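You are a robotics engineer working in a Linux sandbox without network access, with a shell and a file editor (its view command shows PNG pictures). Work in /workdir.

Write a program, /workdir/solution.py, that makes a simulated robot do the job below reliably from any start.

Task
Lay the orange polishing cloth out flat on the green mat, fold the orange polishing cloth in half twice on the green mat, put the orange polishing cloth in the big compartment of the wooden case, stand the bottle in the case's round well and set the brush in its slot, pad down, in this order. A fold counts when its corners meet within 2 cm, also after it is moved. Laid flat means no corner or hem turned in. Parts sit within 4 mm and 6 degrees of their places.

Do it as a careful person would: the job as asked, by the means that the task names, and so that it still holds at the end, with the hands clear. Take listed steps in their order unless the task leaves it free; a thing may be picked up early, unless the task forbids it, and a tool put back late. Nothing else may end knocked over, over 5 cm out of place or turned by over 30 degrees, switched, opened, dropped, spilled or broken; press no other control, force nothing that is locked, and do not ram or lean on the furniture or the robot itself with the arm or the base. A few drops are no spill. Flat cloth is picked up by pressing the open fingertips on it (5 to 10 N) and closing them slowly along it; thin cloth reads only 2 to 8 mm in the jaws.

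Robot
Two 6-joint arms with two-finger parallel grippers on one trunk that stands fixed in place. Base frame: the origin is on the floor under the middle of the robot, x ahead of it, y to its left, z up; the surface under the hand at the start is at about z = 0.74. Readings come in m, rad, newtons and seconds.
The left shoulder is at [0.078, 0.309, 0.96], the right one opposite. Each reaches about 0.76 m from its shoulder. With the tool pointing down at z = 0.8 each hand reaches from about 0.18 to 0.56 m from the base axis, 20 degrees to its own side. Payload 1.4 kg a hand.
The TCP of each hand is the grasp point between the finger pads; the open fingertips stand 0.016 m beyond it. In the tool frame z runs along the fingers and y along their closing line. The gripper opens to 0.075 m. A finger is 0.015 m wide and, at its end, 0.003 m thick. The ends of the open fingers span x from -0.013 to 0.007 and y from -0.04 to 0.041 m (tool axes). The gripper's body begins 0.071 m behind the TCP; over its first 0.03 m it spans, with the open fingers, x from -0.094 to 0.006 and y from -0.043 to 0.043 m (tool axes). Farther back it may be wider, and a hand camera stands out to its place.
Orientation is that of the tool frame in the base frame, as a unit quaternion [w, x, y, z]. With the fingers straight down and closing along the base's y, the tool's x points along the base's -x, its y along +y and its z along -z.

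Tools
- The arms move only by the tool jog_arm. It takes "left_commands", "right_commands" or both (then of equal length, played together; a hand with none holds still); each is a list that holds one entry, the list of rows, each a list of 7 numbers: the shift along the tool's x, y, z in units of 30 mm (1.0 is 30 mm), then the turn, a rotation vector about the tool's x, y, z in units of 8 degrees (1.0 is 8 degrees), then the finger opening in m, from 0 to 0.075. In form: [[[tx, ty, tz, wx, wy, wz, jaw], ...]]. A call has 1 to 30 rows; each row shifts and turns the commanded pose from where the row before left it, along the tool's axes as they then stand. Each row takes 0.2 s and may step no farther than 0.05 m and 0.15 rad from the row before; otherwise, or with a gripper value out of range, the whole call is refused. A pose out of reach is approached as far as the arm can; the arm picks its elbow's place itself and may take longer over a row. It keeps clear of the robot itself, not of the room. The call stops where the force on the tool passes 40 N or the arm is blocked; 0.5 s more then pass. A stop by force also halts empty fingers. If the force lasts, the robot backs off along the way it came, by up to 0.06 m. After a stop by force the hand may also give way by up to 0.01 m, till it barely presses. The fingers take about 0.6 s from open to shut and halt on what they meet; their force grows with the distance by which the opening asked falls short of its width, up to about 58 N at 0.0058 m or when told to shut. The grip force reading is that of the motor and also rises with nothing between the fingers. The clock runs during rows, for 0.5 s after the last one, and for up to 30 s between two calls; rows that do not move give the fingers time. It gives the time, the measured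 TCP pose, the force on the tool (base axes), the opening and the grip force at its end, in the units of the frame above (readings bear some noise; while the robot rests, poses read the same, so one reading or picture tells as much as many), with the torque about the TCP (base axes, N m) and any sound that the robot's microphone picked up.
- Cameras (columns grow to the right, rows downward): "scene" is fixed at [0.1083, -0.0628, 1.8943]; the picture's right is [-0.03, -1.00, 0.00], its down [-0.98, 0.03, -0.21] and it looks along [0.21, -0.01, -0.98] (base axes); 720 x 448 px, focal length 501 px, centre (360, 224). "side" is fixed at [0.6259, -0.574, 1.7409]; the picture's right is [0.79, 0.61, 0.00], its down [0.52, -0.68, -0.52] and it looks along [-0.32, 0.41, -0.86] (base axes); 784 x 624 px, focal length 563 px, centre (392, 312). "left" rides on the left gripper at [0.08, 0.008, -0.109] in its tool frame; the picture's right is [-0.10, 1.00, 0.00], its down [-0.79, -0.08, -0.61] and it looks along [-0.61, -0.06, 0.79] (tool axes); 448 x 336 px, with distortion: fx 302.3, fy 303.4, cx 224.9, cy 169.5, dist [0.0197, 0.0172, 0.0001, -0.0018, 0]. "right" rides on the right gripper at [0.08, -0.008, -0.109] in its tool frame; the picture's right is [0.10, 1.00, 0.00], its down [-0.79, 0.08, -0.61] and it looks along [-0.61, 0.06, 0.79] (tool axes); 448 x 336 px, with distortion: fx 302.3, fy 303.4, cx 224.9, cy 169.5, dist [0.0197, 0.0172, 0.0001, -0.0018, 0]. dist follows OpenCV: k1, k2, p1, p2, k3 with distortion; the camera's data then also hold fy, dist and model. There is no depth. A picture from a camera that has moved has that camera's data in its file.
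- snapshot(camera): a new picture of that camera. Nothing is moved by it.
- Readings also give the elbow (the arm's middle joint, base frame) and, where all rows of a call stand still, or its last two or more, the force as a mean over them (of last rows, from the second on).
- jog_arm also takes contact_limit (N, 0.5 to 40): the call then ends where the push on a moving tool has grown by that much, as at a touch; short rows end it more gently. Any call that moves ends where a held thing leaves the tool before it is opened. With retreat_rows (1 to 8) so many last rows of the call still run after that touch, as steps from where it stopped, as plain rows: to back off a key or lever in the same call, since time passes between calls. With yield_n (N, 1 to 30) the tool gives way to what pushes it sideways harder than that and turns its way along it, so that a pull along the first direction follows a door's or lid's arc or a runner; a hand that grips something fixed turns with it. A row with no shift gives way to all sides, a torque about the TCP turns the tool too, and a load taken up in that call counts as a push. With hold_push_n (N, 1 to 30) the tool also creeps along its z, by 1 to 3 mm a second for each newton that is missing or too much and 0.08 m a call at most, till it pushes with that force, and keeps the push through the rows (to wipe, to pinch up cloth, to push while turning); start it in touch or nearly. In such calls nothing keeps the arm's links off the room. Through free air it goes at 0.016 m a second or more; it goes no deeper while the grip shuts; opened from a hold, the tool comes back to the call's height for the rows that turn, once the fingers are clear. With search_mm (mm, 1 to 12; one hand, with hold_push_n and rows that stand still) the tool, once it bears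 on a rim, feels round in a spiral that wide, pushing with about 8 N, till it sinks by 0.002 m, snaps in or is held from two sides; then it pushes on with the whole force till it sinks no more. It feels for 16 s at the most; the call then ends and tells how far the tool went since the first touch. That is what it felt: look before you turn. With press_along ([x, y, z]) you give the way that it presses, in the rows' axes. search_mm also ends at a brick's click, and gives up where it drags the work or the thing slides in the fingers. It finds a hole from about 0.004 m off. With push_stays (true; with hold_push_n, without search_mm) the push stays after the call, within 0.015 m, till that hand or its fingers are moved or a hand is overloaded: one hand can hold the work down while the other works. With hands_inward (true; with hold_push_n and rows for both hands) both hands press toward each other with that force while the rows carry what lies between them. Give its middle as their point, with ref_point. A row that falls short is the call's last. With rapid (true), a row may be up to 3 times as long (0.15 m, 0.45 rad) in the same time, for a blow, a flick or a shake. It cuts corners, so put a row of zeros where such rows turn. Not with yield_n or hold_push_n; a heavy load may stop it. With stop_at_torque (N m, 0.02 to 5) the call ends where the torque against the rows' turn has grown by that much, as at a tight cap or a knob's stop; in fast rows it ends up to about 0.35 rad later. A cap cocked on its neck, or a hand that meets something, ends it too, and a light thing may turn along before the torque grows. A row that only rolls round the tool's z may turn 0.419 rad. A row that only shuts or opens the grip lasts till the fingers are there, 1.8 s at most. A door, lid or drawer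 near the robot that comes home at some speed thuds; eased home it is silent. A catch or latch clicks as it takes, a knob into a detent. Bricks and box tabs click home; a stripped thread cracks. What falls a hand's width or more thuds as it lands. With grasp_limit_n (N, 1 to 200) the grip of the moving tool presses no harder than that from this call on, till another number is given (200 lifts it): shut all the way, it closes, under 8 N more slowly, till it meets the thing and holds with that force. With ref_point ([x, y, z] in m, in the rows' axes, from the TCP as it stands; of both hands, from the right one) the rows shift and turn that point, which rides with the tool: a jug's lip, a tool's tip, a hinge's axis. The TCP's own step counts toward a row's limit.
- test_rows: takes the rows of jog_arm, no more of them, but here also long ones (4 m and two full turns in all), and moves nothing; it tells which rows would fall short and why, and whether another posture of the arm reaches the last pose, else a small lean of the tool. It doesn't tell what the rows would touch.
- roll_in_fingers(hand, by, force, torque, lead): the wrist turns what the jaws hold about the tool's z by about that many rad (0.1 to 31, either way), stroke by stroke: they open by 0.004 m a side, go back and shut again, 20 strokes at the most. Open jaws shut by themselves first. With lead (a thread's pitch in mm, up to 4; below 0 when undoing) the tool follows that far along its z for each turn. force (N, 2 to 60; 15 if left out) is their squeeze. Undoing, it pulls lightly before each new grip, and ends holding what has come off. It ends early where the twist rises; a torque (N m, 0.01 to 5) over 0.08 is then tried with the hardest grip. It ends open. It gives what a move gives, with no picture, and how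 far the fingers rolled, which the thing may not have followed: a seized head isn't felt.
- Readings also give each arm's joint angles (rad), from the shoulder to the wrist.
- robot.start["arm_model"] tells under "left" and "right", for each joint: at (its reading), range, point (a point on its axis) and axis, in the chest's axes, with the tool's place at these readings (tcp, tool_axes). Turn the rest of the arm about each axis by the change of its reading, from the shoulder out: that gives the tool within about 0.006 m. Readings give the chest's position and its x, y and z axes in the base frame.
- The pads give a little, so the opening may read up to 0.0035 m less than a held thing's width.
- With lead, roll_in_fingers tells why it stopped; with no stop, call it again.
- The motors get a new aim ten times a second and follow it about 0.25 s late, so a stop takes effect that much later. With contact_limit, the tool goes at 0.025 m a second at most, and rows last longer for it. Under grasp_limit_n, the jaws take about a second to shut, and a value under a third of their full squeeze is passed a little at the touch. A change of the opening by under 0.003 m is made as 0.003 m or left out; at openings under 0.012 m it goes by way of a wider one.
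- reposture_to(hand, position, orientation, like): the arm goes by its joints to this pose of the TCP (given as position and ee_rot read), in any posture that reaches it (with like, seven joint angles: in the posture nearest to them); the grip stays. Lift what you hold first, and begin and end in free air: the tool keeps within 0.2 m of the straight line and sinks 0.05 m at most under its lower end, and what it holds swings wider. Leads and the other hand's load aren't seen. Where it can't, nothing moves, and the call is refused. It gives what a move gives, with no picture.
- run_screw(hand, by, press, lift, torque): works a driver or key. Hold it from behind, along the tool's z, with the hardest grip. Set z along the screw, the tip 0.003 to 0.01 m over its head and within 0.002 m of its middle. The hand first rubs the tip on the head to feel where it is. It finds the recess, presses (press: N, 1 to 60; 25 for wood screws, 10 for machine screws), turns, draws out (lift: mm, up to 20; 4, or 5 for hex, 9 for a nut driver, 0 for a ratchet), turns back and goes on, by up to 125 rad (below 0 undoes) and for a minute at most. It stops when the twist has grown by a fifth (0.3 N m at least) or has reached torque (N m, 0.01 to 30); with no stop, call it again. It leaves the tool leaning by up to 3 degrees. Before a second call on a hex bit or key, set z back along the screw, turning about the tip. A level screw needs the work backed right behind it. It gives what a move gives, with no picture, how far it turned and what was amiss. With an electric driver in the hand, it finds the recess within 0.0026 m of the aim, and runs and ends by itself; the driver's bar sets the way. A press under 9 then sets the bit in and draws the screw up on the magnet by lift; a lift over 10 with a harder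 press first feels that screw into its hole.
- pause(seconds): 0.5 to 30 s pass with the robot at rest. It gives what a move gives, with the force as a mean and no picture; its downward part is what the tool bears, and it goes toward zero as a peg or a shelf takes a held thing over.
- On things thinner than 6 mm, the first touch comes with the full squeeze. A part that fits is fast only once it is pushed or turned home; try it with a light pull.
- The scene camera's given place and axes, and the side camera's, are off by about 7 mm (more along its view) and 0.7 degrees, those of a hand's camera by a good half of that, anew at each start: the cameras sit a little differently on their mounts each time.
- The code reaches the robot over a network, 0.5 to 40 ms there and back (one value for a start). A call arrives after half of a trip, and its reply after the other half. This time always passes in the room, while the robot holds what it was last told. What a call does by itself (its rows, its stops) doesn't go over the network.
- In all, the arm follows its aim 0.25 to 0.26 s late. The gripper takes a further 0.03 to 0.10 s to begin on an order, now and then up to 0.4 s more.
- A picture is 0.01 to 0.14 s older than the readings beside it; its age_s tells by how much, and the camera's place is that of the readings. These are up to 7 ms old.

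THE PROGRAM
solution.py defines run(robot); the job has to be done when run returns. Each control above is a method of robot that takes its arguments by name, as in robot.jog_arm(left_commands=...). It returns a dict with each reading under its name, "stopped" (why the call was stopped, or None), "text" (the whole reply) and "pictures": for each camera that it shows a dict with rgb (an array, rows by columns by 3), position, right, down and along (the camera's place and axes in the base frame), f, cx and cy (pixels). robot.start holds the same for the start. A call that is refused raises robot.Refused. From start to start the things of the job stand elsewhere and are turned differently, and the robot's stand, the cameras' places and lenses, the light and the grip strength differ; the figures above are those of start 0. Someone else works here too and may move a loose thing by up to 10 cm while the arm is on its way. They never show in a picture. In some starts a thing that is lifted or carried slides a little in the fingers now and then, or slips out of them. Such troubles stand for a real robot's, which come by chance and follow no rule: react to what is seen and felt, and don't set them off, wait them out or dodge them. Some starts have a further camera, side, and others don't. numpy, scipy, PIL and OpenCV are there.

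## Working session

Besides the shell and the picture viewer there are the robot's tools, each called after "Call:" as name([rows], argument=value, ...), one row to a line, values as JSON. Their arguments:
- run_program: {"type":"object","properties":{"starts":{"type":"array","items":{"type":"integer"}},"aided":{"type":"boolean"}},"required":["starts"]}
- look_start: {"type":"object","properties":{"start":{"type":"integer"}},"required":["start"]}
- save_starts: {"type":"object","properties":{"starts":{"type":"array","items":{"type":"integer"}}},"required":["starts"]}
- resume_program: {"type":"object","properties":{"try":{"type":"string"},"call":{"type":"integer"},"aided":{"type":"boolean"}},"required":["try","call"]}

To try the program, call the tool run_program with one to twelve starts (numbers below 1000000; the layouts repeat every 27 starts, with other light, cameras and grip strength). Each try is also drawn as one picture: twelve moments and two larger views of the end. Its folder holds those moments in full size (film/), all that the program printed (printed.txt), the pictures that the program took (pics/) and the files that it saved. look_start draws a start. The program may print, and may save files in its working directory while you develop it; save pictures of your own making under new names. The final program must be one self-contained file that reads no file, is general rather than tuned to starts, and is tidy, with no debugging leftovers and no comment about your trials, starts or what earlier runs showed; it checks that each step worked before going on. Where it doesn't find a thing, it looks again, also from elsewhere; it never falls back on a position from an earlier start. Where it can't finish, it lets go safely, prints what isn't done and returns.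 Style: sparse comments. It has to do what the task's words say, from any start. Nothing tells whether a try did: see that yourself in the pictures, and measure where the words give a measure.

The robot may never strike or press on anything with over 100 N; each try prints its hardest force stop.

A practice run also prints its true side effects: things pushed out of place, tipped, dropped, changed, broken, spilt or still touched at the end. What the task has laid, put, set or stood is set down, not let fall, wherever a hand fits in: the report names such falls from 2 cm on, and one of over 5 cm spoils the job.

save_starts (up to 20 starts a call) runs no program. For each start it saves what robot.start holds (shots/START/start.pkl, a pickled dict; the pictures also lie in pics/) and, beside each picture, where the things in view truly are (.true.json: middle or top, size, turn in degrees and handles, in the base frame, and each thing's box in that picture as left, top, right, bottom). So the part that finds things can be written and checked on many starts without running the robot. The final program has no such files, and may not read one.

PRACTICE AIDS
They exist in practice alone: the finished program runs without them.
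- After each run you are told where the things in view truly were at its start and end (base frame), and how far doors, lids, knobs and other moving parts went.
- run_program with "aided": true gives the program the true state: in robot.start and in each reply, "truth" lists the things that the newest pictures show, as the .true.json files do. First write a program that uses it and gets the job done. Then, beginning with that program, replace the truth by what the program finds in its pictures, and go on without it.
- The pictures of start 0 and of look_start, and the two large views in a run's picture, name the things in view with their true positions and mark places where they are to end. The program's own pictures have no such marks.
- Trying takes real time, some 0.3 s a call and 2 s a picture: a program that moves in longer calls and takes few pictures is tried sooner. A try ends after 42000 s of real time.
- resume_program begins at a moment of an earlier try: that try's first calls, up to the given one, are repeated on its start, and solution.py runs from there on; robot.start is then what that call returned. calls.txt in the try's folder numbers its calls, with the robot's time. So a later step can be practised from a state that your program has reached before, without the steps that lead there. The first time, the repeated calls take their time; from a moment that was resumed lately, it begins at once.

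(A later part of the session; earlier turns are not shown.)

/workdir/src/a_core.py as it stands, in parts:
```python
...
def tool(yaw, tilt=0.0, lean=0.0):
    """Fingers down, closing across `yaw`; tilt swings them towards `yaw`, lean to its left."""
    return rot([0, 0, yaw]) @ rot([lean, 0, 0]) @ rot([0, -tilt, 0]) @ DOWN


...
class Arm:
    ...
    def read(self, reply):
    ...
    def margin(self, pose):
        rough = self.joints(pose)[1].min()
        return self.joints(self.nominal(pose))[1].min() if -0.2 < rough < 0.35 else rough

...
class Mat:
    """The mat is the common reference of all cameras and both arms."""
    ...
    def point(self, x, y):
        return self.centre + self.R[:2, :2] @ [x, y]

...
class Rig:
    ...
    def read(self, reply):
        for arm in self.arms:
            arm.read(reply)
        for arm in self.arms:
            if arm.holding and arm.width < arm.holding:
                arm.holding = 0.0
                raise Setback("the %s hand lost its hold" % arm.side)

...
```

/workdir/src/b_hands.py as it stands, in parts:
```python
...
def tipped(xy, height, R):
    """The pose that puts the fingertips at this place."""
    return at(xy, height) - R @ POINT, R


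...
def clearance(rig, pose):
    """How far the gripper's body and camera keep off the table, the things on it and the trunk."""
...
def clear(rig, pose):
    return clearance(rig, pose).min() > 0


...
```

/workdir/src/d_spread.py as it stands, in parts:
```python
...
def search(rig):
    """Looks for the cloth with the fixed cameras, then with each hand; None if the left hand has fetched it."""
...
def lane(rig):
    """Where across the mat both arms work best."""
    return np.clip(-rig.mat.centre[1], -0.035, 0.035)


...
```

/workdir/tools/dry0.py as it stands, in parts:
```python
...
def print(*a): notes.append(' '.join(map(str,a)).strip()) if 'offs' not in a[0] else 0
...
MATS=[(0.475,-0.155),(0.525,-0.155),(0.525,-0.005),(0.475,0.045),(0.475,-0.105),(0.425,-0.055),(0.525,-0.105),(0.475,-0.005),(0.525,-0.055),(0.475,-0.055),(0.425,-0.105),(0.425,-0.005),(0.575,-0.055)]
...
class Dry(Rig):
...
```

```bash
cd /workdir; grep -h -o 'shut2 g[0-9]* e[0-9]*' runs/*/log.txt | sort | uniq -c; for f in $(grep -l -E 'shut2 g[3-6]' runs/*/log.txt); do grep -E -A9 'shut2 g[3-6]' $f | grep -E 'shut2|free2' | cut -c1-120 | sed -e "s|^|$(echo $f | cut -d/ -f2)|"; done | head -70; cat src/exp102.py | cut -c1-200
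```

```text
      1 shut2 g50 e19
      4 shut2 g62 e19
     21 shut2 g64 e19
      1 shut2 g74 e19
      1 shut2 g75 e0
      1 shut2 g75 e19
      8 shut2 g7510 e19
     28 shut2 g7516 e19
187_start14  [151] shut2 g60 tilt 0.45 [[-16,-17,23,13],[1,2,10,5]] w 89
187_start14  [169] shut2 g60 tilt 0.45 [[-14,-14,25,14],[5,5,13,6]] w 81
187_start14  [187] shut2 g60 tilt 0.45 [[-10,-12,24,15],[8,8,12,12]] w 26
187_start14  [197] free2  17/17 [[4,-9,1],[13,-5,-1],[-3,1,-1]] b [-65, -68, 2]
188_start14  [151] shut2 g60 tilt 0.45 [[-14,-15,21,14],[3,4,3,4]] w 100
188_start14  [169] shut2 g60 tilt 0.45 [[-12,-13,28,17],[5,6,13,10]] w 26
188_start14  [179] free2  13/13 [[0,-3,0],[9,7,-2],[-1,4,-1]] b [-45, -70, 2]
189_start27  [329] shut2 g60 tilt 0.45 [[-23,-31,18,21],[14,13,22,17]] w 25
189_start27  [351] shut2 g48 tilt 0.45 [[-35,-34,20,20],[1,0,11,9]] w 25
189_start27  [371] shut2 g74 tilt 0.45 [[-6,-21,26,24],[-5,-10,6,7]] w 25
189_start27  [393] shut2 g60 tilt 0.45 [[-16,-22,27,22],[2,-3,7,4]] w 81
189_start27  [413] shut2 g60 tilt 0.45 [[-18,-64,29,22],[-3,-19,-2,-1]] w 28
189_start43  [237] shut2 g60 tilt 0.45 [[-14,-19,31,30],[14,14,5,4]] w 25
189_start43  [260] shut2 g48 tilt 0.45 [[-16,-27,23,13],[1,-1,-1,2]] w 25
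189_start43  [281] shut2 g74 tilt 0.45 [[-20,-25,30,27],[5,6,6,5]] w 25
189_start43  [303] shut2 g74 tilt 0.45 [[-23,-35,31,29],[4,5,3,2]] w 94
189_start43  [323] shut2 g60 tilt 0.45 [[-20,-30,31,28],[-1,-3,4,3]] w 25
189_start43  [345] shut2 g60 tilt 0.45 [[-14,-26,29,26],[1,3,1,2]] w 25
189_start43  [355] free2  17/17 [[10,-8,-1],[15,-8,-4],[15,-4,-3]] b [-50, -25, 5]
189_start47  [265] shut2 g60 tilt 0.45 [[-25,-33,29,18],[1,5,-5,-5]] w 24
189_start47  [287] shut2 g48 tilt 0.45 [[-21,-23,30,14],[3,8,-12,-2]] w 28
189_start47  [309] shut2 g60 tilt 0.45 [[-24,-27,33,27],[4,6,-1,-1]] w 24
189_start47  [331] shut2 g60 tilt 0.45 [[-36,-38,36,27],[5,9,-6,-5]] w 24
189_start47  [341] free2  26/29 [[26,4,13],[12,-2,-2],[2,4,-1]] b [-29, -112, 3]
193_start14  [150] shut2 g44 tilt 0.45 [105,108,110,109] w 26
193_start14  [158] free2  6/6 [[-1,-4,1],[-2,1,-1],[-1,2,0]] b [-37, -66, 2]
195_start10  [162] shut2 g44 tilt 0.45 [119,119,115,131] w 19
195_start10  [178] shut2 g44 tilt 0.45 [116,116,117,134] w 19
195_start10  [193] shut2 g44 tilt 0.45 [115,115,116,133] w 19
195_start12  [164] shut2 g44 tilt 0.45 [119,110,104,123] w 21
195_start12  [172] free2  38/38 [[19,-21,-4],[9,16,-4],[-2,1,-4]] b [-48, -127, 5]
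195_start2  [164] shut2 g44 tilt 0.45 [120,125,121,124] w 22
195_start2  [172] free2  21/22 [[10,-19,7],[13,-13,-1],[2,-4,0]] b [-59, -128, 2]
195_start27  [253] shut2 g44 tilt 0.45 [132,122,111,110] w 22
195_start27  [270] shut2 g44 tilt 0.45 [133,122,109,111] w 22
195_start27  [287] shut2 g44 tilt 0.45 [134,123,112,113] w 22
195_start30  [199] shut2 g44 tilt 0.45 [122,108,114,112] w 21
195_start30  [208] free2  24/24 [[20,-8,0],[17,-10,-2],[2,7,-3]] b [-34, -7, 4]
195_start34  [175] shut2 g44 tilt 0.45 [131,110,113,94] w 26
195_start34  [192] shut2 g44 tilt 0.45 [134,108,116,93] w 26
195_start47  [295] shut2 g44 tilt 0.45 [122,115,122,119] w 21
195_start47  [303] free2  12/13 [[11,-2,6],[11,-5,-5],[3,4,-1]] b [-49, -126, 6]
196_start12  [162] shut2 g44 tilt 0.45 [105,109,110,130] w 21
196_start12  [188] shut2 g44 tilt 0.45 [108,110,110,134] w 21
196_start12  [214] shut2 g44 tilt 0.45 [118,111,112,130] w 18
196_start12  [222] free2  156/156 [[93,-97,7],[80,-73,2],[152,36,0]] b [-147, -126, 1]
196_start27  [164] shut2 g44 tilt 0.45 [101,112,107,128] w 22
196_start27  [190] shut2 g44 tilt 0.45 [102,111,109,130] w 22
196_start27  [216] shut2 g44 tilt 0.45 [111,117,111,124] w 19
196_start27  [225] free2  100/100 [[93,-37,4],[79,-12,-3],[47,41,-3]] b [-99, -46, 4]
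196_start28  [166] shut2 g44 tilt 0.45 [112,113,112,122] w 21
196_start28  [174] free2  32/32 [[17,-26,-2],[12,-11,-2],[-4,-4,-1]] b [-45, 2, 3]
204_start10  [440] shut2 g62 e19 tilt 0 [131,129,-124,-125] [-24,-48,23,24] [-7,-14,18,19] w 2327
204_start10  [461] shut2 g74 e19 tilt 0 [128,115,-127,-126] [-31,-52,47,44] [6,6,-7,-7] w 2727
204_start12  [502] shut2 g64 p10 tilt 0.45 [128,128,-127,-127] [-23,-34,25,23] [10,9,-6,-5] w 27
204_start12  [510] free2  56/56 [[20,-17,-5],[30,-47,-5],[-1,-9,-5]] b [-63, -117, 6]
204_start14  [499] shut2 g62 e19 tilt 0 [126,124,-123,-127] [-42,-42,38,39] [-20,-16,-3,-5] w 2233
204_start14  [506] free2  8/8 [[-1,1,0],[7,3,-1],[0,3,-1]] b [-117, -42, 2]
204_start2  [175] shut2 g62 e19 tilt 0 [121,129,-119,-132] [-16,-19,33,25] [4,4,1,4] w 2306
204_start2  [182] free2  67/67 [[24,-48,0],[42,-45,0],[3,10,0]] b [-163, 0, 1]
204_start2  [355] shut2 g50 e19 tilt 0 [127,121,-126,-116] [-5,-11,20,6] [12,8,8,14] w 1919
204_start2  [362] free2  50/50 [[24,-30,2],[33,-35,0],[3,5,0]] b [-165, -21, 1]
204_start27  [265] shut2 g64 p10 tilt 0.45 [129,127,-125,-128] [-32,-31,26,24] [17,20,18,20] w 31
204_start27  [273] free2  24/24 [[5,-2,1],[14,-9,-2],[-3,9,-2]] b [-55, 13, 3]
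204_start28  [545] shut2 g62 e19 tilt 0 [126,124,-124,-122] [-22,-37,24,25] [-2,-6,0,0] w 2129
204_start28  [553] free2  15/18 [[15,-3,-9],[12,4,-11],[4,5,-11]] b [-133, -36, 12]
204_start30  [169] shut2 g64 p10 tilt 0.45 [125,121,-128,-129] [-24,-28,22,24] [19,14,26,24] w 29
204_start30  [178] free2  41/42 [[24,-34,8],[15,-14,-7],[2,-2,-6]] b [-75, 16, 8]
204_start35  [248] shut2 g64 p10 tilt 0.45 [128,124,-129,-129] [-25,-27,29,23] [34,32,15,7] w 29
204_start35  [256] free2  33/33 [[1,-1,1],[4,-33,-2],[-6,-32,-1]] b [-68, -48, 3]
def cycle(rig, mode, push=12):
    shape = survey(rig); c0 = own(rig)[rig.order]
    centre = shape.misfit(TURNED)[0]; across = way(shape.misfit(TURNED)[1] + np.pi / 2)
    centre = np.mean([rim(shape, centre, way(heading(across) + side * np.pi / 2)) for side in (1, -1)], 0)
    centre = (rim(shape, centre, across) + rim(shape, centre, -across)) / 2
    fwd = way(heading(across) - np.pi / 2)
    places = {arm: (centre + arm.sign * out * across, tool(heading(-arm.sign * across), tilt)) for arm, out, tilt in zip(rig.arms, (0.05, 0.046), (0.47, 0.65))}
    rig.swing({arm: tipped(centre + arm.sign * 0.116 * across, 0.06, R) for arm, (xy, R) in places.items()}, jaw=OPEN)
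    rig.move({arm: [tipped(xy, h, R) for h in (0.03, 0.008)] for arm, (xy, R) in places.items()}, speed=0.12)
    def bear(steps):
        rig.send({arm: [(arm.pressing(tipped(xy + d, 0, R), force), jaw) for force, jaw, d in steps] for arm, (xy, R) in places.items()})
    bear([(f, OPEN, 0) for f in np.linspace(0, push, 4)])
    jaws = np.linspace(OPEN, 0.019, 12)[1:]
    if mode == 'near': steps = [(push, j, -fwd * (OPEN - j) * 0.6) for j in jaws]
    if mode == 'far': steps = [(push, j, fwd * (OPEN - j) * 0.6) for j in jaws]
    if mode == 'y': steps = [(push, OPEN, across * 0.02)] + [(push, j, across * y) for j, y in zip(np.linspace(OPEN, 0.019, 7)[1:], (0.0, -0.02, -0.04, -0.02, 0.0, 0.02))] + [(push, 0.019, across * 0)
    d = steps[-1][2]
    bear(steps)
    shot(rig, rig.right, 'f'); c1 = own(rig)[rig.order] - np.r_[d, 0]
    bear([(4, 0.019, d)] * 3 + [(4, j, d) for j in np.linspace(0.019, 0, 5)[1:]])
    places = {arm: (xy + d, R) for arm, (xy, R) in places.items()}
    rig.move({arm: tipped(xy, 0.015, R) for arm, (xy, R) in places.items()}, speed=0.1)
    shot(rig, rig.right, 'f'); c2 = own(rig)[rig.order] - np.r_[d, 0]
    L = lambda c: mm(np.abs((c[:, :2] - centre) @ fwd))
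    print('CYC', mode, 'pre', L(c0), 'at19', L(c1), 'post', L(c2), 'w', mm([a.width * 10 for a in rig.arms]))
    iron(rig, places, OPEN, 4)
    release(rig, rig.arms)
def main(robot):
    global LIMIT
    LIMIT = 9999
    rig = begin(robot)
    for mode in ('far', 'near', 'y'): cycle(rig, mode)
```

```bash
cd /workdir; for d in runs/*; do t=$(date -r $d +%d.%H:%M); case $t in 02.22*|02.23*|03.00*|03.01*|03.02*) echo -n "$(basename $d)@$t ";; esac; done; echo; cat src/exp31.py | cut -c1-190 | tail -60; echo -----; tail -42 src/exp32.py | cut -c1-190
```

```text
def shot(rig, arm, label): keep(rig, label, [rig.look(arm)])
def all3(rig, label):
    for cam in (rig.left, rig.right, 'side' if 'side' in rig.fixed else 'scene'): shot(rig, cam, label)
def nip(rig, arm, xy, inward, depth, least, push=5):
    gap = min(OPEN, 2 * depth + 0.03)
    R = pinch_tool(rig, arm, xy + depth * inward, heading(inward), 0.2, least)
    if R is None: raise Failed('no tool')
    hover(rig, {arm: (xy, R)}, gap)
    xy = closer(rig, arm, xy, inward)[0]
    spot = xy + depth * inward
    print('  nip', arm.side, 'miss', mm(np.sort(np.linalg.norm(own(rig)[:, :2] - xy, axis=1))[:2]), 'yaw %.2f tilt %.2f' % (facing(R), np.arccos(-R[2, 2])))
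    ok = pinch(rig, {arm: (spot, R)}, gap, push, 0, 7)
    print('    w', mm(arm.width * 10), 'apart', mm(apart({a: a.aim for a in rig.arms})))
    return xy, spot, facing(R), np.arccos(-R[2, 2])
def flip(rig, holds, ahead, tail, hook, low):
    # holds: arm -> (corner, spot, yaw, tilt); tail(): arm -> goal corner
    d = way(ahead)
    goals = tail()
    def go(path, **k):
        side = {arm: (h[1] - h[0]) - ((h[1] - h[0]) @ d) * d for arm, h in holds.items()}
        carry(rig, {arm: [[*(goals[arm] + side[arm] + s * d), h, holds[arm][2]] for s, h in path] for arm in holds}, least=0.35, **k)
        print('    apart', mm(apart({a: a.aim for a in rig.arms})), [a.force.round(0).tolist() for a in rig.arms])
    go([(-0.205, 0.06), (-0.15, 0.095)], speed=0.12); all3(rig, 'f'); say(rig, 'up')
    goals = tail()
    go([(-0.10, 0.09), (-0.055, 0.055), (-hook - 0.005, 0.03), (-hook, low)], speed=0.1, rest=1); all3(rig, 'f'); say(rig, 'down')
    rig.grip(rig.arms, 0.035, 3)
    for a in rig.arms: a.holding = 0
    say(rig, 'open')
    go([(-hook - 0.005, 0.07)], speed=0.1); all3(rig, 'f'); say(rig, 'free')
    rig.park()
def nearest(rig, xy):
    P = own(rig); P = P[P[:, 2] < TABLE + 0.012][:, :2]; dist = np.linalg.norm(P - xy, axis=1)
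    return P[dist < dist.min() + 0.03].mean(0)
def drag(rig, holds, shift):
    carry(rig, {arm: [[*h[1], 0.04, h[2]], [*(h[1] + shift), 0.08, h[2]]] for arm, h in holds.items()}, speed=0.12, least=0.35)
def main(robot):
    rig = begin(robot)
    global LIMIT
    LIMIT = 3000
    L, R = rig.arms
    rig.park(); shape = survey(rig); c, _ = shape.box(); centre, yaw, _ = shape.misfit((SIDE, SIDE))
    holds = {a: nip(rig, a, c[-1, a.sign], way(yaw - a.sign * np.pi / 4), 0.016, 0.2) for a in rig.arms}
    x0 = np.clip(0.47, rig.mat.centre[0] - 0.01, rig.mat.centre[0] + 0.1)
    shift = np.array([x0 - c[1, 1][0], 0])
    drag(rig, holds, shift + [0.025, 0])
    flip(rig, holds, yaw, lambda: {a: nearest(rig, c[1, a.sign] + shift) for a in rig.arms}, 0.028, 0.014)
    shape = survey(rig); say(rig, 'ONCE'); c, _ = shape.box(); centre, yaw, _ = shape.misfit(STRIP)
    holds = {R: nip(rig, R, c[1, 1], way(yaw - 3 * np.pi / 4), 0.022, 0.1), L: nip(rig, L, c[-1, 1], way(yaw - np.pi / 4), 0.010, 0.45)}
    all3(rig, 'f'); say(rig, 'held2')
    shift = np.array([0, max(0.025, rig.mat.centre[1] + 0.03 - c[1, -1][1])])
    drag(rig, holds, shift - [0, 0.025])
    def tail():
        g = nearest(rig, c[1, -1] + shift)
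        return {R: g, L: g + c[-1, -1] - c[1, -1]}
    flip(rig, holds, yaw - np.pi / 2, tail, 0.03, 0.02)
    say(rig, 'TWICE')
    keep(rig, 'f', [inspect(rig, L, at(rig.robot.truth['orange polishing cloth']['centre']), 0.16)]); rig.park(); say(rig, 'TWICE')
-----
    spot = xy + depth * inward
    print('  nip', arm.side, 'miss', mm(np.sort(np.linalg.norm(own(rig)[:, :2] - xy, axis=1))[:2]), 'yaw %.2f tilt %.2f' % (facing(R), np.arccos(-R[2, 2])))
    ok = pinch(rig, {arm: (spot, R)}, gap, push, 0, 7)
    print('    w', mm(arm.width * 10), 'apart', mm(apart({a: a.aim for a in rig.arms})))
    return xy, spot, facing(R), np.arccos(-R[2, 2])
def zlay(rig, holds, ahead, goals, tail, low):
    d = way(ahead)
    def go(path, **k):
        carry(rig, {arm: [[*(goals[arm] + h[1] - h[0] + s * d), z, h[2]] for s, z in path] for arm, h in holds.items()}, least=0.3, **k)
        print('    apart', mm(apart({a: a.aim for a in rig.arms})), [a.force.round(0).tolist() for a in rig.arms], 'goal', [mm(g - rig.mat.centre) for g in goals.values()])
    carry(rig, {arm: [[*(h[1] + s * d), z, h[2]] for s, z in ((0.005, 0.05), (0.05, 0.16))] for arm, h in holds.items()}, least=0.3, speed=0.15)
    go([(-0.02, 0.255)], rest=4, speed=0.15); say(rig, 'hang')
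    go([(0.04, 0.19), (0.16, 0.085)], speed=0.12); all3(rig, 'f', 'scene'); say(rig, 'far')
    goals = tail(goals)
    go([(0.12, 0.09), (0.07, 0.06), (0.03, 0.04)], speed=0.1); all3(rig, 'f'); say(rig, 'near')
    goals = tail(goals)
    go([(0.0, low)], speed=0.08, rest=1); all3(rig, 'f'); say(rig, 'down')
    rig.grip(rig.arms, 0.04, 3)
    for a in rig.arms: a.holding = 0
    go([(-0.015, low + 0.01), (-0.015, 0.08)], speed=0.1); all3(rig, 'f'); say(rig, 'free')
    rig.park()
def nearest(rig, xy):
    P = own(rig); P = P[P[:, 2] < TABLE + 0.02][:, :2]; dist = np.linalg.norm(P - xy, axis=1)
    return P[dist < dist.min() + 0.03].mean(0)
def main(robot):
    rig = begin(robot)
    global LIMIT
    LIMIT = 3000
    L, R = rig.arms; mat = rig.mat
    rig.park(); shape = survey(rig); c, _ = shape.box(); centre, yaw, _ = shape.misfit((SIDE, SIDE))
    holds = {a: nip(rig, a, c[-1, a.sign], way(yaw - a.sign * np.pi / 4), 0.016, 0.2) for a in rig.arms}
    x0 = np.clip(0.35, mat.centre[0] - 0.135, mat.centre[0]) - mat.centre[0]
    zlay(rig, holds, mat.yaw, {a: mat.point(x0, -0.02 + a.sign * 0.124) for a in rig.arms}, lambda g: {a: nearest(rig, g[a]) for a in g}, 0.012)
    shape = survey(rig); say(rig, 'ONCE'); c, _ = shape.box(); centre, yaw, _ = shape.misfit(STRIP)
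    holds = {L: nip(rig, L, c[-1, 1], way(yaw - np.pi / 4), 0.022, 0.6), R: nip(rig, R, c[1, 1], way(yaw - 3 * np.pi / 4), 0.010, 0.1)}
    all3(rig, 'f'); say(rig, 'held2')
    def tail(g):
        p = nearest(rig, g[L])
        return {L: p, R: p + g[R] - g[L]}
    g = mat.point(x0 + 0.02, 0.13)
    zlay(rig, holds, mat.yaw - np.pi / 2, {L: g, R: g + holds[R][0] - holds[L][0]}, tail, 0.018)
    keep(rig, 'f', [inspect(rig, L, at(rig.robot.truth['orange polishing cloth']['centre']), 0.16)]); rig.park(); say(rig, 'TWICE')
```

```bash
cd /workdir; for f in $(grep -l 'TWICE' runs/*/log.txt runs/*/printed.txt 2>/dev/null| head -30); do echo "== $f"; grep -E 'ONCE|held2| up | far | near | down | open open| free |TWICE|SPREAD' $f | tail -9 | cut -c1-135; done | head -120
```

```text
== runs/036_start8/log.txt
[144 233s] free area 1.02 stray 6 open 0.99 top 7 [[-131,159,3],[122,157,1],[120,-95,1],[-133,-92,1]] w [0, 0]
[163 271s] ONCE open 0.51 top 12 [[37,162,1],[38,157,3],[31,-96,1],[35,-94,1]] w [295, 304]
[184 308s] TWICE open 0.24 top 40 [[29,12,1],[27,-1,4],[36,-4,15],[35,-6,16]] w [301, 304]
== runs/038_start0/log.txt
[44 52s] free area 0.24 stray 48 open 0.26 top 51 [[-64,-187,1],[-23,-261,1],[55,-355,1],[12,-259,1]] w [749, 749]
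[57 81s] trail right far 0.253 open 0.36 top 44 [[-51,60,1],[-80,-65,2],[96,-146,1],[38,-32,2]] w [251, 23]
[90 141s] free area 0.96 stray 8 open 0.93 top 16 [[-110,169,6],[-136,-83,2],[118,-84,9],[112,159,4]] w [251, 251]
[116 196s] ONCE open 0.51 top 16 [[40,160,1],[35,-93,1],[37,-90,11],[20,156,6]] w [296, 296]
[136 225s] TWICE open 0.31 top 34 [[-17,78,1],[-52,-76,1],[38,-19,7],[17,4,1]] w [296, 296]
== runs/038_start1/log.txt
[57 74s] trail right far 0.276 open 0.41 top 41 [[-87,44,4],[32,-8,1],[72,-206,31],[-22,12,2]] w [254, 20]
   ! 80 left hand out of reach, approached as far as the arm can: row 12 (row 12: the arm is stretched; short by 0.009 m and 0.035 rad)
[86 123s] free area 0.54 stray 29 open 0.53 top 32 [[15,145,2],[-6,161,10],[-51,-86,5],[63,-63,1]] w [250, 250]
[99 147s] trail right far 0.261 open 0.44 top 36 [[-24,10,4],[-57,62,9],[27,-104,1],[39,-152,26]] w [250, 23]
[140 224s] free area 0.95 stray 17 open 0.92 top 21 [[90,182,3],[-134,148,21],[-127,-90,1],[108,-44,13]] w [246, 246]
[156 258s] free area 0.78 stray 16 open 0.77 top 28 [[-77,180,1],[59,147,24],[86,-81,1],[-83,-50,1]] w [250, 254]
[176 294s] free area 0.98 stray 7 open 0.96 top 17 [[-134,156,1],[117,148,1],[108,-104,6],[-122,-100,1]] w [250, 250]
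[209 351s] ONCE open 0.49 top 26 [[31,171,1],[24,156,2],[21,-94,9],[35,-79,12]] w [296, 296]
[229 380s] TWICE open 0.25 top 33 [[6,-16,1],[19,-3,2],[29,-24,22],[5,-28,0]] w [296, 304]
== runs/038_start14/log.txt
   ! 96 right hand out of reach, approached as far as the arm can: row 3 (row 3: the arm would meet the other arm; short by 0.017 m and
   ! 98 right hand out of reach, approached as far as the arm can: row 1 (row 1: the arm would meet the other arm; short by 0.021 m and
   ! 101 right hand out of reach, approached as far as the arm can: row 3 (row 3: the arm would meet the other arm; short by 0.007 m an
   ! 103 right hand out of reach, approached as far as the arm can: row 1 (row 1: the arm would meet the other arm; short by 0.027 m an
[122 171s] free area 0.83 stray 28 open 0.81 top 29 [[-86,165,4],[-135,-78,4],[97,-120,2],[98,121,1]] w [252, 244]
[138 200s] free area 0.80 stray 17 open 0.79 top 29 [[88,162,12],[61,-83,4],[-95,-117,1],[-106,133,4]] w [244, 252]
[158 244s] free area 1.03 stray 7 open 1.00 top 11 [[112,166,11],[119,-80,1],[-132,-93,1],[-139,164,3]] w [252, 252]
[177 281s] ONCE open 0.49 top 13 [[38,160,13],[40,-88,1],[39,-93,1],[40,163,1]] w [296, 296]
[197 317s] TWICE open 0.27 top 38 [[8,-12,1],[28,-17,1],[-14,-55,1],[35,42,1]] w [303, 296]
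== runs/038_start17/log.txt
[44 56s] free area 0.26 stray 35 open 0.28 top 52 [[-15,-243,1],[23,-321,1],[75,-412,1],[41,-324,1]] w [750, 750]
[66 109s] trail right far 0.245 open 0.39 top 56 [[24,-145,1],[-28,9,8],[-5,-72,1],[76,-247,13]] w [251, 23]
[99 167s] free area 1.00 stray 10 open 0.96 top 12 [[123,171,8],[-110,160,8],[-125,-80,1],[124,-77,3]] w [246, 251]
[132 230s] ONCE open 0.52 top 13 [[45,158,13],[41,161,1],[41,-94,1],[40,-91,5]] w [297, 297]
[152 262s] TWICE open 0.27 top 31 [[58,17,1],[42,-12,1],[49,-13,1],[32,-18,3]] w [294, 297]
== runs/038_start2/log.txt
   ! 213 right hand out of reach, approached as far as the arm can: row 1 (row 1: the arm would meet the other arm; short by 0.029 m an
[218 402s] trail left far 0.300 open 0.43 top 59 [[13,-83,10],[-44,96,1],[52,201,42],[-91,82,4]] w [19, 247]
[251 464s] free area 0.94 stray 14 open 0.92 top 15 [[-134,-119,9],[110,-107,1],[90,132,14],[-139,123,1]] w [247, 252]
[267 498s] free area 0.73 stray 12 open 0.73 top 28 [[51,-125,2],[-92,-113,8],[-78,130,1],[74,122,2]] w [252, 247]
[287 529s] free area 0.86 stray 15 open 0.83 top 23 [[45,-160,4],[-131,-113,1],[-117,129,1],[99,85,9]] w [247, 252]
[303 558s] free area 0.76 stray 9 open 0.75 top 34 [[-91,-124,7],[73,-120,10],[76,122,2],[-80,127,1]] w [252, 254]
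[323 593s] free area 0.92 stray 10 open 0.88 top 16 [[-124,-118,1],[112,-85,1],[79,162,15],[-135,129,1]] w [245, 247]
[349 638s] ONCE open 0.49 top 19 [[31,-124,6],[38,-118,1],[30,134,19],[37,129,2]] w [298, 295]
[369 673s] TWICE open 0.27 top 30 [[7,-28,10],[-10,-22,8],[32,-10,1],[18,-23,1]] w [305, 295]
== runs/038_start9/log.txt
[44 54s] free area 0.30 stray 39 open 0.30 top 49 [[-29,-158,1],[-22,-240,1],[13,-360,1],[-121,-247,1]] w [751, 751]
[58 77s] trail right far 0.271 open 0.41 top 54 [[-8,-52,10],[-81,61,1],[-11,0,2],[79,-141,1]] w [249, 14]
[97 144s] trail left far 0.283 open 0.46 top 69 [[-29,122,5],[59,302,69],[31,165,8],[-130,55,1]] w [23, 246]
[111 168s] trail left far 0.279 open 0.45 top 66 [[-25,112,13],[61,301,66],[30,160,10],[-131,63,1]] w [23, 249]
[140 221s] free area 0.35 stray 45 open 0.34 top 35 [[58,144,19],[-37,150,4],[66,135,4],[47,-55,14]] w [249, 244]
[153 248s] trail right far 0.272 open 0.37 top 43 [[74,-172,11],[12,-81,1],[-35,84,1],[-7,19,8]] w [249, 23]
[186 310s] free area 0.93 stray 10 open 0.89 top 16 [[89,-108,16],[126,127,1],[-121,166,6],[-126,-76,1]] w [246, 249]
[226 389s] ONCE open 0.49 top 32 [[38,-85,14],[27,164,2],[39,164,1],[35,-90,1]] w [304, 299]
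[246 425s] TWICE open 0.26 top 28 [[49,-12,10],[18,7,1],[35,-13,1],[38,-15,1]] w [304, 304]
== runs/041_start8/log.txt
[179 283s] down open 0.25 top 35 [[36,166,1],[33,166,3],[34,114,34],[35,110,19]] w [295, 22]
[180 285s] open open 0.25 top 28 [[36,166,1],[33,165,2],[44,130,27],[42,120,28]] w [295, 245]
   ! 181 right hand out of reach, approached as far as the arm can: row 4 (row 4: the arm can't take that pose from this posture; short
[187 298s] TWICE open 0.29 top 20 [[36,166,1],[33,165,1],[48,181,6],[51,172,11]] w [295, 245]
== runs/042_start17/log.txt
[148 242s] down open 0.50 top 13 [[45,158,13],[41,161,1],[40,-91,1],[38,-88,4]] w [297, 0]
[149 244s] open open 0.50 top 13 [[45,158,13],[41,161,1],[40,-91,1],[38,-88,4]] w [297, 251]
   ! 150 right hand out of reach, approached as far as the arm can: row 3 (row 3: the arm is stretched; short by 0.005 m and 0.0 rad)
[156 257s] TWICE open 0.50 top 13 [[45,158,13],[41,161,1],[40,-91,1],[38,-88,4]] w [297, 251]
== runs/043_start14/log.txt
[193 297s] down open 0.35 top 32 [[38,173,12],[33,152,7],[78,23,1],[41,175,1]] w [296, 19]
[194 299s] open open 0.36 top 29 [[38,173,12],[38,149,7],[80,22,1],[41,175,1]] w [296, 244]
   ! 195 right hand out of reach, approached as far as the arm can: row 5 (row 5: the arm is stretched; short by 0.009 m and 0.0 rad)
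[201 311s] TWICE open 0.36 top 30 [[38,173,12],[39,149,7],[80,22,1],[41,175,1]] w [296, 244]
== runs/044_start8/log.txt
[151 242s] free area 1.02 stray 6 open 0.99 top 7 [[-131,159,3],[122,157,1],[120,-95,1],[-133,-92,1]] w [0, 0]
[171 282s] ONCE open 0.53 top 11 [[29,121,1],[27,107,3],[9,-142,1],[24,-134,3]] w [304, 304]
[204 325s] TWICE open 0.34 top 28 [[77,23,3],[-27,-61,22],[1,-44,2],[-8,-74,3]] w [198, 304]
== runs/046_start8/log.txt
[201 303s] down open 0.25 top 58 [[29,144,1],[31,126,3],[-5,127,12],[15,136,25]] w [298, 19]
[202 305s] open open 0.28 top 35 [[30,144,1],[31,126,3],[-14,174,12],[12,143,2]] w [298, 248]
   ! 203 right hand out of reach, approached as far as the arm can: row 4 (row 4: the arm can't take that pose from this posture; short
[209 317s] TWICE open 0.29 top 26 [[30,144,1],[31,126,2],[-14,176,11],[11,146,2]] w [298, 248]
== runs/054_start17/log.txt
[140 232s] ONCE open 0.51 top 11 [[-131,36,11],[-129,29,1],[122,30,1],[119,27,6]] w [196, 200]
[151 250s] free corners held open 0.44 top 50 [[-118,40,31],[-127,39,12],[111,33,1],[102,33,5]] w [25, 200]
[158 258s] held2 open 0.41 top 42 [[-110,57,25],[-120,56,5],[113,11,1],[104,12,5]] w [25, 16]
[165 266s] far [[-91, 67], [-67, 11]] open 0.26 top 120 [[17,97,103],[11,96,82],[-94,67,1],[-29,111,1]] w [25, 16]
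[169 269s] near open 0.25 top 67 [[-56,120,55],[-65,112,34],[-82,45,1],[-47,113,1]] w [25, 16]
[173 270s] down open 0.24 top 48 [[-80,107,36],[-90,99,15],[-84,46,1],[-47,113,1]] w [25, 16]
[180 278s] down L open 0.24 top 52 [[-84,84,32],[-85,85,7],[-83,45,3],[-47,113,1]] w [25, 301]
[185 282s] free open 0.26 top 48 [[-91,88,27],[-85,84,1],[-83,45,1],[-47,113,1]] w [451, 301]
[191 292s] TWICE open 0.26 top 48 [[-91,88,27],[-85,84,1],[-83,45,1],[-47,113,1]] w [451, 301]
== runs/056_start17/log.txt
   ! 173 left hand out of reach, approached as far as the arm can: row 1 (row 1: the arm can't take that pose from this posture; short 
[176 260s] down open 0.13 top 169 [[-18,18,43],[-1,11,39],[9,23,39],[20,16,51]] w [32, 21]
[177 262s] open open 0.25 top 50 [[-30,34,6],[3,12,1],[5,24,1],[13,26,0]] w [242, 239]
[188 279s] TWICE open 0.25 top 50 [[-30,34,6],[3,12,1],[5,24,1],[13,26,0]] w [242, 239]
== runs/057_start17/log.txt
[180 264s] down open 0.21 top 50 [[-52,22,1],[-43,11,1],[-56,41,1],[-57,30,6]] w [32, 21]
[184 266s] open open 0.22 top 45 [[-50,22,1],[-41,10,1],[-52,41,1],[-53,31,3]] w [242, 239]
[195 281s] TWICE open 0.25 top 23 [[-50,22,1],[-41,8,1],[-48,40,1],[-50,30,3]] w [242, 239]
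== runs/058_start17/log.txt
[169 260s] down open 0.24 top 32 [[-26,27,1],[-20,23,2],[-19,32,2],[-25,29,6]] w [30, 21]
[178 276s] TWICE open 0.27 top 15 [[-26,27,1],[-19,23,2],[-18,32,2],[-24,29,6]] w [239, 239]
   SPREAD 9
== runs/061_start0/log.txt
[189 334s] TWICE open 0.48 top 27 [[-136,85,1],[117,80,1],[107,84,12],[-138,62,6]] w [251, 247]
   SPREAD 256
== runs/072_start17/log.txt
[160 286s] TWICE open 0.26 top 15 [[-9,36,1],[-3,27,2],[0,30,3],[-3,26,6]] w [242, 239]
   SPREAD 13
== runs/073_start0/log.txt
[144 247s] TWICE open 0.26 top 26 [[26,113,3],[28,119,4],[11,124,13],[7,103,1]] w [243, 239]
   SPREAD 27
== runs/074_start11/log.txt
   ! 155 left hand out of reach, approached as far as the arm can: row 2 (row 2: the arm would meet the other arm; short by 0.014 m and
[182 310s] TWICE open 0.29 top 26 [[3,63,16],[-28,80,4],[-5,39,1],[12,30,0]] w [237, 240]
   SPREAD 64
== runs/087_start0/log.txt
[150 248s] TWICE open 0.28 top 27 [[5,128,4],[39,105,1],[19,114,13],[8,108,1]] w [239, 239]
   SPREAD 41
== runs/088_start11/log.txt
```

```bash
cd /workdir; python3 - <<'E'
import re
s=open('src/a_core.py').read()
def show(name):
    m=re.search(r'^( *)def %s\(.*?(?=^\1def |^class |^def |\Z)'%name,s,re.S|re.M); print(m.group(0).rstrip()+'\n')
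for n in 'tool margin nominal pressing send move swing grip park'.split(): show(n)
s=open('src/d_spread.py').read()
for n in 'lane remote release put_down'.split(): show(n)
E
cat tools/v96.sh; cat src/exp96.py; sed -n 1,30p tools/dry0.py
```

```text
def tool(yaw, tilt=0.0, lean=0.0):
    """Fingers down, closing across `yaw`; tilt swings them towards `yaw`, lean to its left."""
    return rot([0, 0, yaw]) @ rot([lean, 0, 0]) @ rot([0, -tilt, 0]) @ DOWN

    def margin(self, pose):
        rough = self.joints(pose)[1].min()
        return self.joints(self.nominal(pose))[1].min() if -0.2 < rough < 0.35 else rough

    @property

    def nominal(self, pose):
        guess = pose
        for _ in range(6):
            p, R = self.true(guess)
            guess = guess[0] + pose[0] - p, rot(rotvec(pose[1] @ R.T @ guess[1]))
            if norm(pose[0] - p) < 0.0005:
                break
        return guess

    def pressing(self, pose, newtons, point=(0, 0, TIP)):
        """The command under which this point of the tool at `pose` bears straight down with this force."""
        q = self.joints(self.nominal(pose))[0]
        (p, R), o, a = self.chain(q)
        return self.chain(q - newtons * np.cross(a, p + R @ point - o)[:, 2] / STIFFNESS)[0]

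    def send(self, plan, **options):
        """Plays lists of (nominal pose, jaw); returns whether all of it was carried out, or very nearly."""
        steps = [{arm: own[min(i, len(own) - 1)] for arm, own in plan.items()}
                 for i in range(max(len(own) for own in plan.values()))]
        halts = 0
        while steps:
            done, halt = self.jog(steps, **options)
            if halt:
                halts += 1
                short = [float(metres) for metres in re.findall(r"short by ([\d.]+) m", halt)]
                if halts > 6 or "left the tool" not in halt and max(short, default=1) > 0.02:
                    return False
                done = done if short else max(done - 1, 0)
            steps = steps[done:]
        return True

    def move(self, goals, speed=0.2, jaw=None, rest=0, **options):
        """Takes each arm through its list of true poses, all in step, on straight lines."""
        goals = {arm: [poses] if isinstance(poses, tuple) else poses for arm, poses in goals.items()}
        plan = {arm: [] for arm in goals}
        last = {arm: arm.aim for arm in goals}
        for i in range(max(len(poses) for poses in goals.values())):
            ends = {arm: poses[min(i, len(poses) - 1)] for arm, poses in goals.items()}
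            count = max(max(norm(ends[a][0] - last[a][0]) / (0.2 * min(speed, 0.21)),
                            norm(rotvec(last[a][1].T @ ends[a][1])) / min(0.125, speed)) for a in goals)
            count = max(1, int(np.ceil(count)))
            for arm in goals:
                width = arm.jaw if jaw is None else jaw
                plan[arm] += [(arm.nominal(blend(last[arm], ends[arm], (k + 1) / count)), width)
                              for k in range(count)]
            last = ends
        for steps in plan.values():
            steps += steps[-1:] * rest
        return self.send(plan, **options)

    def swing(self, goals, jaw=None, rest=1):
        """Like move, but through free air by the joints, so that no pose on the way is out of reach."""
        spans = {arm: (arm.joints(arm.command)[0], arm.joints(arm.nominal(pose))[0]) for arm, pose in goals.items()}
        count = 1
        for arm, (q0, q1) in spans.items():
            poses = [arm.chain(q0 + (q1 - q0) * t)[0] for t in np.linspace(0, 1, 9)]
            for (p0, R0), (p1, R1) in zip(poses, poses[1:]):
                count = max(count, int(np.ceil(8 * max(norm(p1 - p0) / 0.045, norm(rotvec(R0.T @ R1)) / 0.14))))
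        plan = {arm: [] for arm in spans}
        for (arm, (q0, q1)), k in product(spans.items(), range(count + rest)):
            p, R = arm.chain(q0 + (np.clip(q1, LOW + 0.02, HIGH - 0.02) - q0) * min(k + 1, count) / count)[0]
            lift = max(TABLE + 0.045 - p[2] - TIP * R[2, 2], 0)
            plan[arm].append(((p + lift * UP, R), arm.jaw if jaw is None else jaw))
        return self.send(plan)

    def grip(self, arms, jaw, rows=1, **options):
        return self.send({arm: [(arm.command, arm.jaw + (jaw - arm.jaw) * (k + 1) / rows) for k in range(rows)]
                          for arm in arms}, **options)

    def park(self, *arms):
        """A halted call leaves the commanded pose in doubt; at home it is set anew."""
        arms = arms or self.arms
        if self.swing({arm: self.home(arm) for arm in arms}):
            for arm in (arm for arm in arms if arm.astray or norm(arm.reading[0] - arm.command[0]) > 0.015):
                x, y, z, w = Rotation.from_matrix(arm.command[1]).as_quat()
                with suppress(self.robot.Refused):
                    self.read(self.robot.reposture_to(hand=arm.side, position=arm.command[0].tolist(),
                                                      orientation=[w, x, y, z], like=np.insert(arm.q, 2, 0).tolist()))
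                    arm.astray = False

def lane(rig):
    """Where across the mat both arms work best."""
    return np.clip(-rig.mat.centre[1], -0.035, 0.035)

def remote(rig):
    """From 0 to 1: how much the mat strains the left arm's reach."""
    return np.interp(norm(rig.mat.centre - rig.left.base), (0.58, 0.62), (0, 1))

def release(rig, arms):
    let_go(rig, arms)
    rig.park(*arms)

def put_down(rig):
    """Lowers whatever cloth the hands hold to the mat before they let go."""
    arms = [arm for arm in rig.arms if arm.holding]
    if arms:
        middle = np.mean([tip(arm)[:2] for arm in arms], 0)
        shift = rig.mat.point(*np.clip(rig.mat.local(middle), (-0.08, -0.3), (0.1, 0.08))) - middle
        carry(rig, {arm: [[*(tip(arm)[:2] + shift), height, facing(arm.aim[1])] for height in (tip(arm)[2], 0.015)]
                    for arm in arms})
    release(rig, rig.arms)

echo "VAR.update($1)" > src/var.py; echo "$2" >> src/var.py
python3 tools/build.py $(cat tools/ALL) ${EXP:-exp96} var @210_start86:221 @210_start93:227 @210_start81:195 @210_start87:238 @210_start97:397 @210_start84:179
def main(robot):
    global LIMIT
    LIMIT = 9999
    rig = begin(robot)
    fold_twice(rig, survey(rig))
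import sys,pickle,numpy as np,re
src=''.join(open(f'/workdir/src/{p}.py').read() for p in 'a_core b_hands c_see d_spread e_fold f_things g_stow'.split())
exec(src)
import builtins
notes=[]; V=1
def print(*a): notes.append(' '.join(map(str,a)).strip()) if 'offs' not in a[0] else 0
def all3(*a): pass
def shot(*a): pass
def gauge(*a): pass
def mm(v): return np.round(np.asarray(v)*1000).astype(int).tolist()
last=[]
def keep(*a,**k): pass
def check_unmoved(*a): return True
def must(ok,what=''):
    if not ok: notes.append('MUST '+what)
start=pickle.load(open('/workdir/shots/0/start.pkl','rb'))
class RB: pass
rb=RB(); rb.start=start
MATS=[(0.475,-0.155),(0.525,-0.155),(0.525,-0.005),(0.475,0.045),(0.475,-0.105),(0.425,-0.055),(0.525,-0.105),(0.475,-0.005),(0.525,-0.055),(0.475,-0.055),(0.425,-0.105),(0.425,-0.005),(0.575,-0.055)]
log=[]; cur=[]; full={}
def say(rig,what,*a,**k):
    if cur:
        c=np.array(cur); full[what]=c; log.append((what,c[:,0].min(),c[:,1].min(),c[:,2].min(),c[:,3].min())); cur.clear()
class Dry(Rig):
    def look(s,c): pass
    def send(s,plan,**o):
        for i in range(max(map(len,plan.values()))):
            for a,st in plan.items():
                a.command,a.jaw=st[min(i,len(st)-1)]; a.reading=a.command; a.width=max(a.jaw,0.002)
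            cur.append([*(a.joints(a.command)[1].min() if a in plan else 9 for a in s.arms),apart({a:a.aim for a in s.arms}),min(clearance(s,raised(a.aim,0.006+max(0,-(a.aim[0]+a.aim[1]@POINT)[2]+TABLE))).min()>-0.005 for a in s.arms)])
```

```bash
cd /workdir; sed -n 30,60p tools/dry0.py | cut -c1-220; grep -n -E '^(LOW|HIGH|WRIST|TIP|OPEN|STIFFNESS)' src/a_core.py; cat > tools/dry15.py <<'E'
exec(open('/workdir/tools/dry0.py').read())
rig=Dry(rb); P=builtins.print
for mc in MATS:
    rig.mat=Mat(np.array(mc),0.0); rig.obstacles=[]; rig.edge=-0.185
    P(mc)
    for lean in (1.05,1.25):
      for toe in (0,0.35,0.7):
        s='  lean %.2f toe %.2f '%(lean,toe)
        for arm in rig.arms:
            R=tool(arm.sign*toe,0,-arm.sign*lean)
            for x,h in ((-0.2,0),(-0.15,0.24),(-0.06,0.16),(0.0,0.09),(-0.12,0.015)):
                pose=tipped(rig.mat.point(x,lane(rig)+arm.sign*0.04),h,R)
                s+='%5.2f%s'%(arm.margin(pose),'' if clear(rig,pose) else '*%d'%np.argmin(clearance(rig,pose)))+' '
            s+=' | '
        P(s)
E
python3 tools/dry15.py | awk 'NR<=7 || (NR>=8 && NR<=14) || (NR>=22&&NR<=28) || (NR>=36&&NR<=42) || NR>=85'
```

```text
            cur.append([*(a.joints(a.command)[1].min() if a in plan else 9 for a in s.arms),apart({a:a.aim for a in s.arms}),min(clearance(s,raised(a.aim,0.006+max(0,-(a.aim[0]+a.aim[1]@POINT)[2]+TABLE))).min()>-0.005 fo
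        return True
class Sh:
    def __init__(s,c,yaw,size):
        s.c,s.yaw=np.array(c),yaw; last.append(s); h=np.array(size)/2
        t=np.linspace(-1,1,30); s.ring=s.c+np.vstack([np.c_[t*h[0],0*t+k*h[1]] for k in(1,-1)]+[np.c_[0*t+k*h[0],t*h[1]] for k in (1,-1)])@rot([0,0,yaw])[:2,:2].T
    def box(s): return {k:s.c+rot([0,0,s.yaw])[:2,:2]@(np.array(k)*0.125) for k in product((1,-1),repeat=2)},0
    def misfit(s,size): return s.c,s.yaw,0.003
def setup(m):
    rig=Dry(rb); rig.mat=Mat(np.array(m),0.0); rig.case=Case(at(np.array(m)+[-0.04,0.323]))
    rig.obstacles=[(np.array(m)+[-0.04,0.365],np.array([0.0975,0.1675]),0.035)]
    rig.park(); cur.clear(); log.clear(); notes.clear()
    return rig
16:OPEN = 0.075
17:TIP = 0.016
154:LOW = np.array([-2.58, -1.53, 0.50, -1.535, 0.035, -2.059])
155:HIGH = np.array([2.58, 2.05, 3.05, 1.535, 3.106, 2.059])
156:WRIST = np.array([-0.044, 0, -0.1663])
162:STIFFNESS = np.array([80, 80, 80, 10, 10, 10])
(0.475, -0.155)
  lean 1.05 toe 0.00  0.70*2  0.75  0.67  0.48  0.72  |  0.49*2  0.40  0.49  0.47  0.49  | 
  lean 1.05 toe 0.35  0.31*2  0.77  0.86  0.91  0.62  |  0.35*2  0.54  0.55  0.55  0.54  | 
  lean 1.05 toe 0.70  0.15*2  0.50  0.59  0.64  0.40  | -0.17*2  0.49  0.60  0.78  0.34  | 
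  lean 1.25 toe 0.00  0.28*0  0.62  0.53  0.49  0.59*0  |  0.30*0  0.30  0.29  0.29  0.30*0  | 
  lean 1.25 toe 0.35 -0.11*2  0.68  0.74  0.78  0.21*0  |  0.32*2  0.33  0.36  0.37  0.34*0  | 
  lean 1.25 toe 0.70 -0.26*2  0.50  0.56  0.54 -0.01*0  | -0.62*2  0.30  0.47  0.59 -0.13*0  | 
(0.525, -0.155)
  lean 1.05 toe 0.00  0.75*0  0.70  0.48  0.11  0.68  |  0.49*0  0.35  0.42  0.09  0.49  | 
  lean 1.05 toe 0.35  0.48*0  0.82  0.90  0.64  0.79  |  0.54*0  0.54  0.55  0.56  0.55  | 
  lean 1.05 toe 0.70  0.27*2  0.56  0.63  0.67  0.54  |  0.16*2  0.63  0.78  0.79  0.53  | 
  lean 1.25 toe 0.00  0.50*0  0.57  0.49  0.25  0.54*0  |  0.30*0  0.27  0.29  0.02  0.29*0  | 
  lean 1.25 toe 0.35  0.07*0  0.72  0.77  0.76  0.40*0  |  0.33*0  0.35  0.37  0.38  0.36*0  | 
  lean 1.25 toe 0.70 -0.13*0  0.53  0.58  0.61  0.14*0  | -0.32*0  0.44  0.66  0.67  0.10*0  | 
(0.475, 0.045)
  lean 1.05 toe 0.00  0.58*2  0.55  0.53  0.52  0.54  |  0.61*2  0.58  0.55  0.53  0.57  | 
  lean 1.05 toe 0.35  0.18*2  0.69  0.73  0.71  0.61  |  0.17*2  0.71  0.77  0.74  0.61  | 
  lean 1.05 toe 0.70 -0.32*2  0.49  0.62  0.82  0.18  | -0.26*2  0.51  0.64  0.78  0.19  | 
  lean 1.25 toe 0.00  0.39*0  0.36  0.33  0.32  0.35*0  |  0.43*0  0.40  0.36  0.34  0.38*0  | 
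  lean 1.25 toe 0.35 -0.28*2  0.51  0.60  0.57  0.19*0  | -0.29*2  0.52  0.64  0.61  0.16*0  | 
  lean 1.25 toe 0.70 -0.77*2  0.30  0.49  0.45 -0.28*0  | -0.71*2  0.32  0.52  0.45 -0.25*0  | 
(0.425, -0.055)
  lean 1.05 toe 0.00  0.43*2  0.63  0.57  0.55  0.61  |  0.39*2  0.56  0.53  0.52  0.55  | 
  lean 1.05 toe 0.35 -0.13*2  0.55  0.70  0.78  0.38*2  | -0.16*2  0.53  0.67  0.71  0.40*2  | 
  lean 1.05 toe 0.70 -0.48*2  0.41  0.47  0.65 -0.02*2  | -0.74*2  0.36  0.41  0.60 -0.09*2  | 
  lean 1.25 toe 0.00  0.06*2  0.46  0.40  0.37  0.43*0  |  0.27*2  0.37  0.33  0.32  0.35*0  | 
  lean 1.25 toe 0.35 -0.59*2  0.36  0.57  0.66 -0.09*2  | -0.63*2  0.34  0.54  0.57 -0.05*2  | 
  lean 1.25 toe 0.70 -0.91*2  0.21  0.34  0.29 -0.49*2  | -1.12*2  0.16  0.29  0.28 -0.58*2  | 
(0.575, -0.055)
  lean 1.05 toe 0.00  0.57*0  0.55  0.24 -0.17  0.54  |  0.53*0  0.52  0.24 -0.18  0.51  | 
  lean 1.05 toe 0.35  0.64*0  0.78  0.74  0.48  0.76  |  0.70*0  0.71  0.68  0.51  0.70  | 
  lean 1.05 toe 0.70  0.23*0  0.74  0.79  0.81  0.58  |  0.21*0  0.80  0.85  0.87  0.58  | 
  lean 1.25 toe 0.00  0.39*0  0.37  0.34 -0.05  0.36*0  |  0.33*0  0.32  0.31 -0.09  0.31*0  | 
  lean 1.25 toe 0.35  0.21*0  0.66  0.61  0.59  0.58*0  |  0.27*0  0.57  0.54  0.53  0.56*0  | 
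  lean 1.25 toe 0.70 -0.19*0  0.66  0.69  0.71  0.17*0  | -0.22*0  0.62  0.73  0.75  0.16*0  | 
```

```bash
cd /workdir; ls shots | tr '\n' ' '; ls shots/8 shots/8/* | head -20; python3 -c "
from PIL import Image
import glob
a=Image.open(glob.glob('shots/8/**/*side.png',recursive=True)[0]) if glob.glob('shots/8/**/*side.png',recursive=True) else Image.open('start0/pics/000_side.png')
b=Image.open(glob.glob('shots/8/**/*scene.png',recursive=True)[0])
c=Image.new('RGB',(1504,624)); c.paste(a,(0,0)); c.paste(b,(784,0)); c.save('view/t.png')"; grep -h -o -E 'would meet the [a-z ]*|blocked \([a-z ]*' runs/*/log.txt | sort | uniq -c
```

```text
0 1 10 11 12 13 14 15 16 17 18 19 2 20 21 22 23 24 25 26 27 28 29 3 30 31 32 33 34 35 36 37 38 39 4 5 6 7 8 9 shots/8/start.pkl

shots/8:
pics
start.pkl

shots/8/pics:
000_left.json
000_left.png
000_left.true.json
000_right.json
000_right.png
000_right.true.json
000_scene.json
000_scene.png
000_scene.true.json
000_side.json
000_side.png
000_side.true.json
     79 blocked (arm near the other arm
     23 blocked (forearm on the other arm
      1 blocked (hand on something outside
     11 blocked (hand on the other arm
   1125 would meet the other arm
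     83 would meet the robot
```

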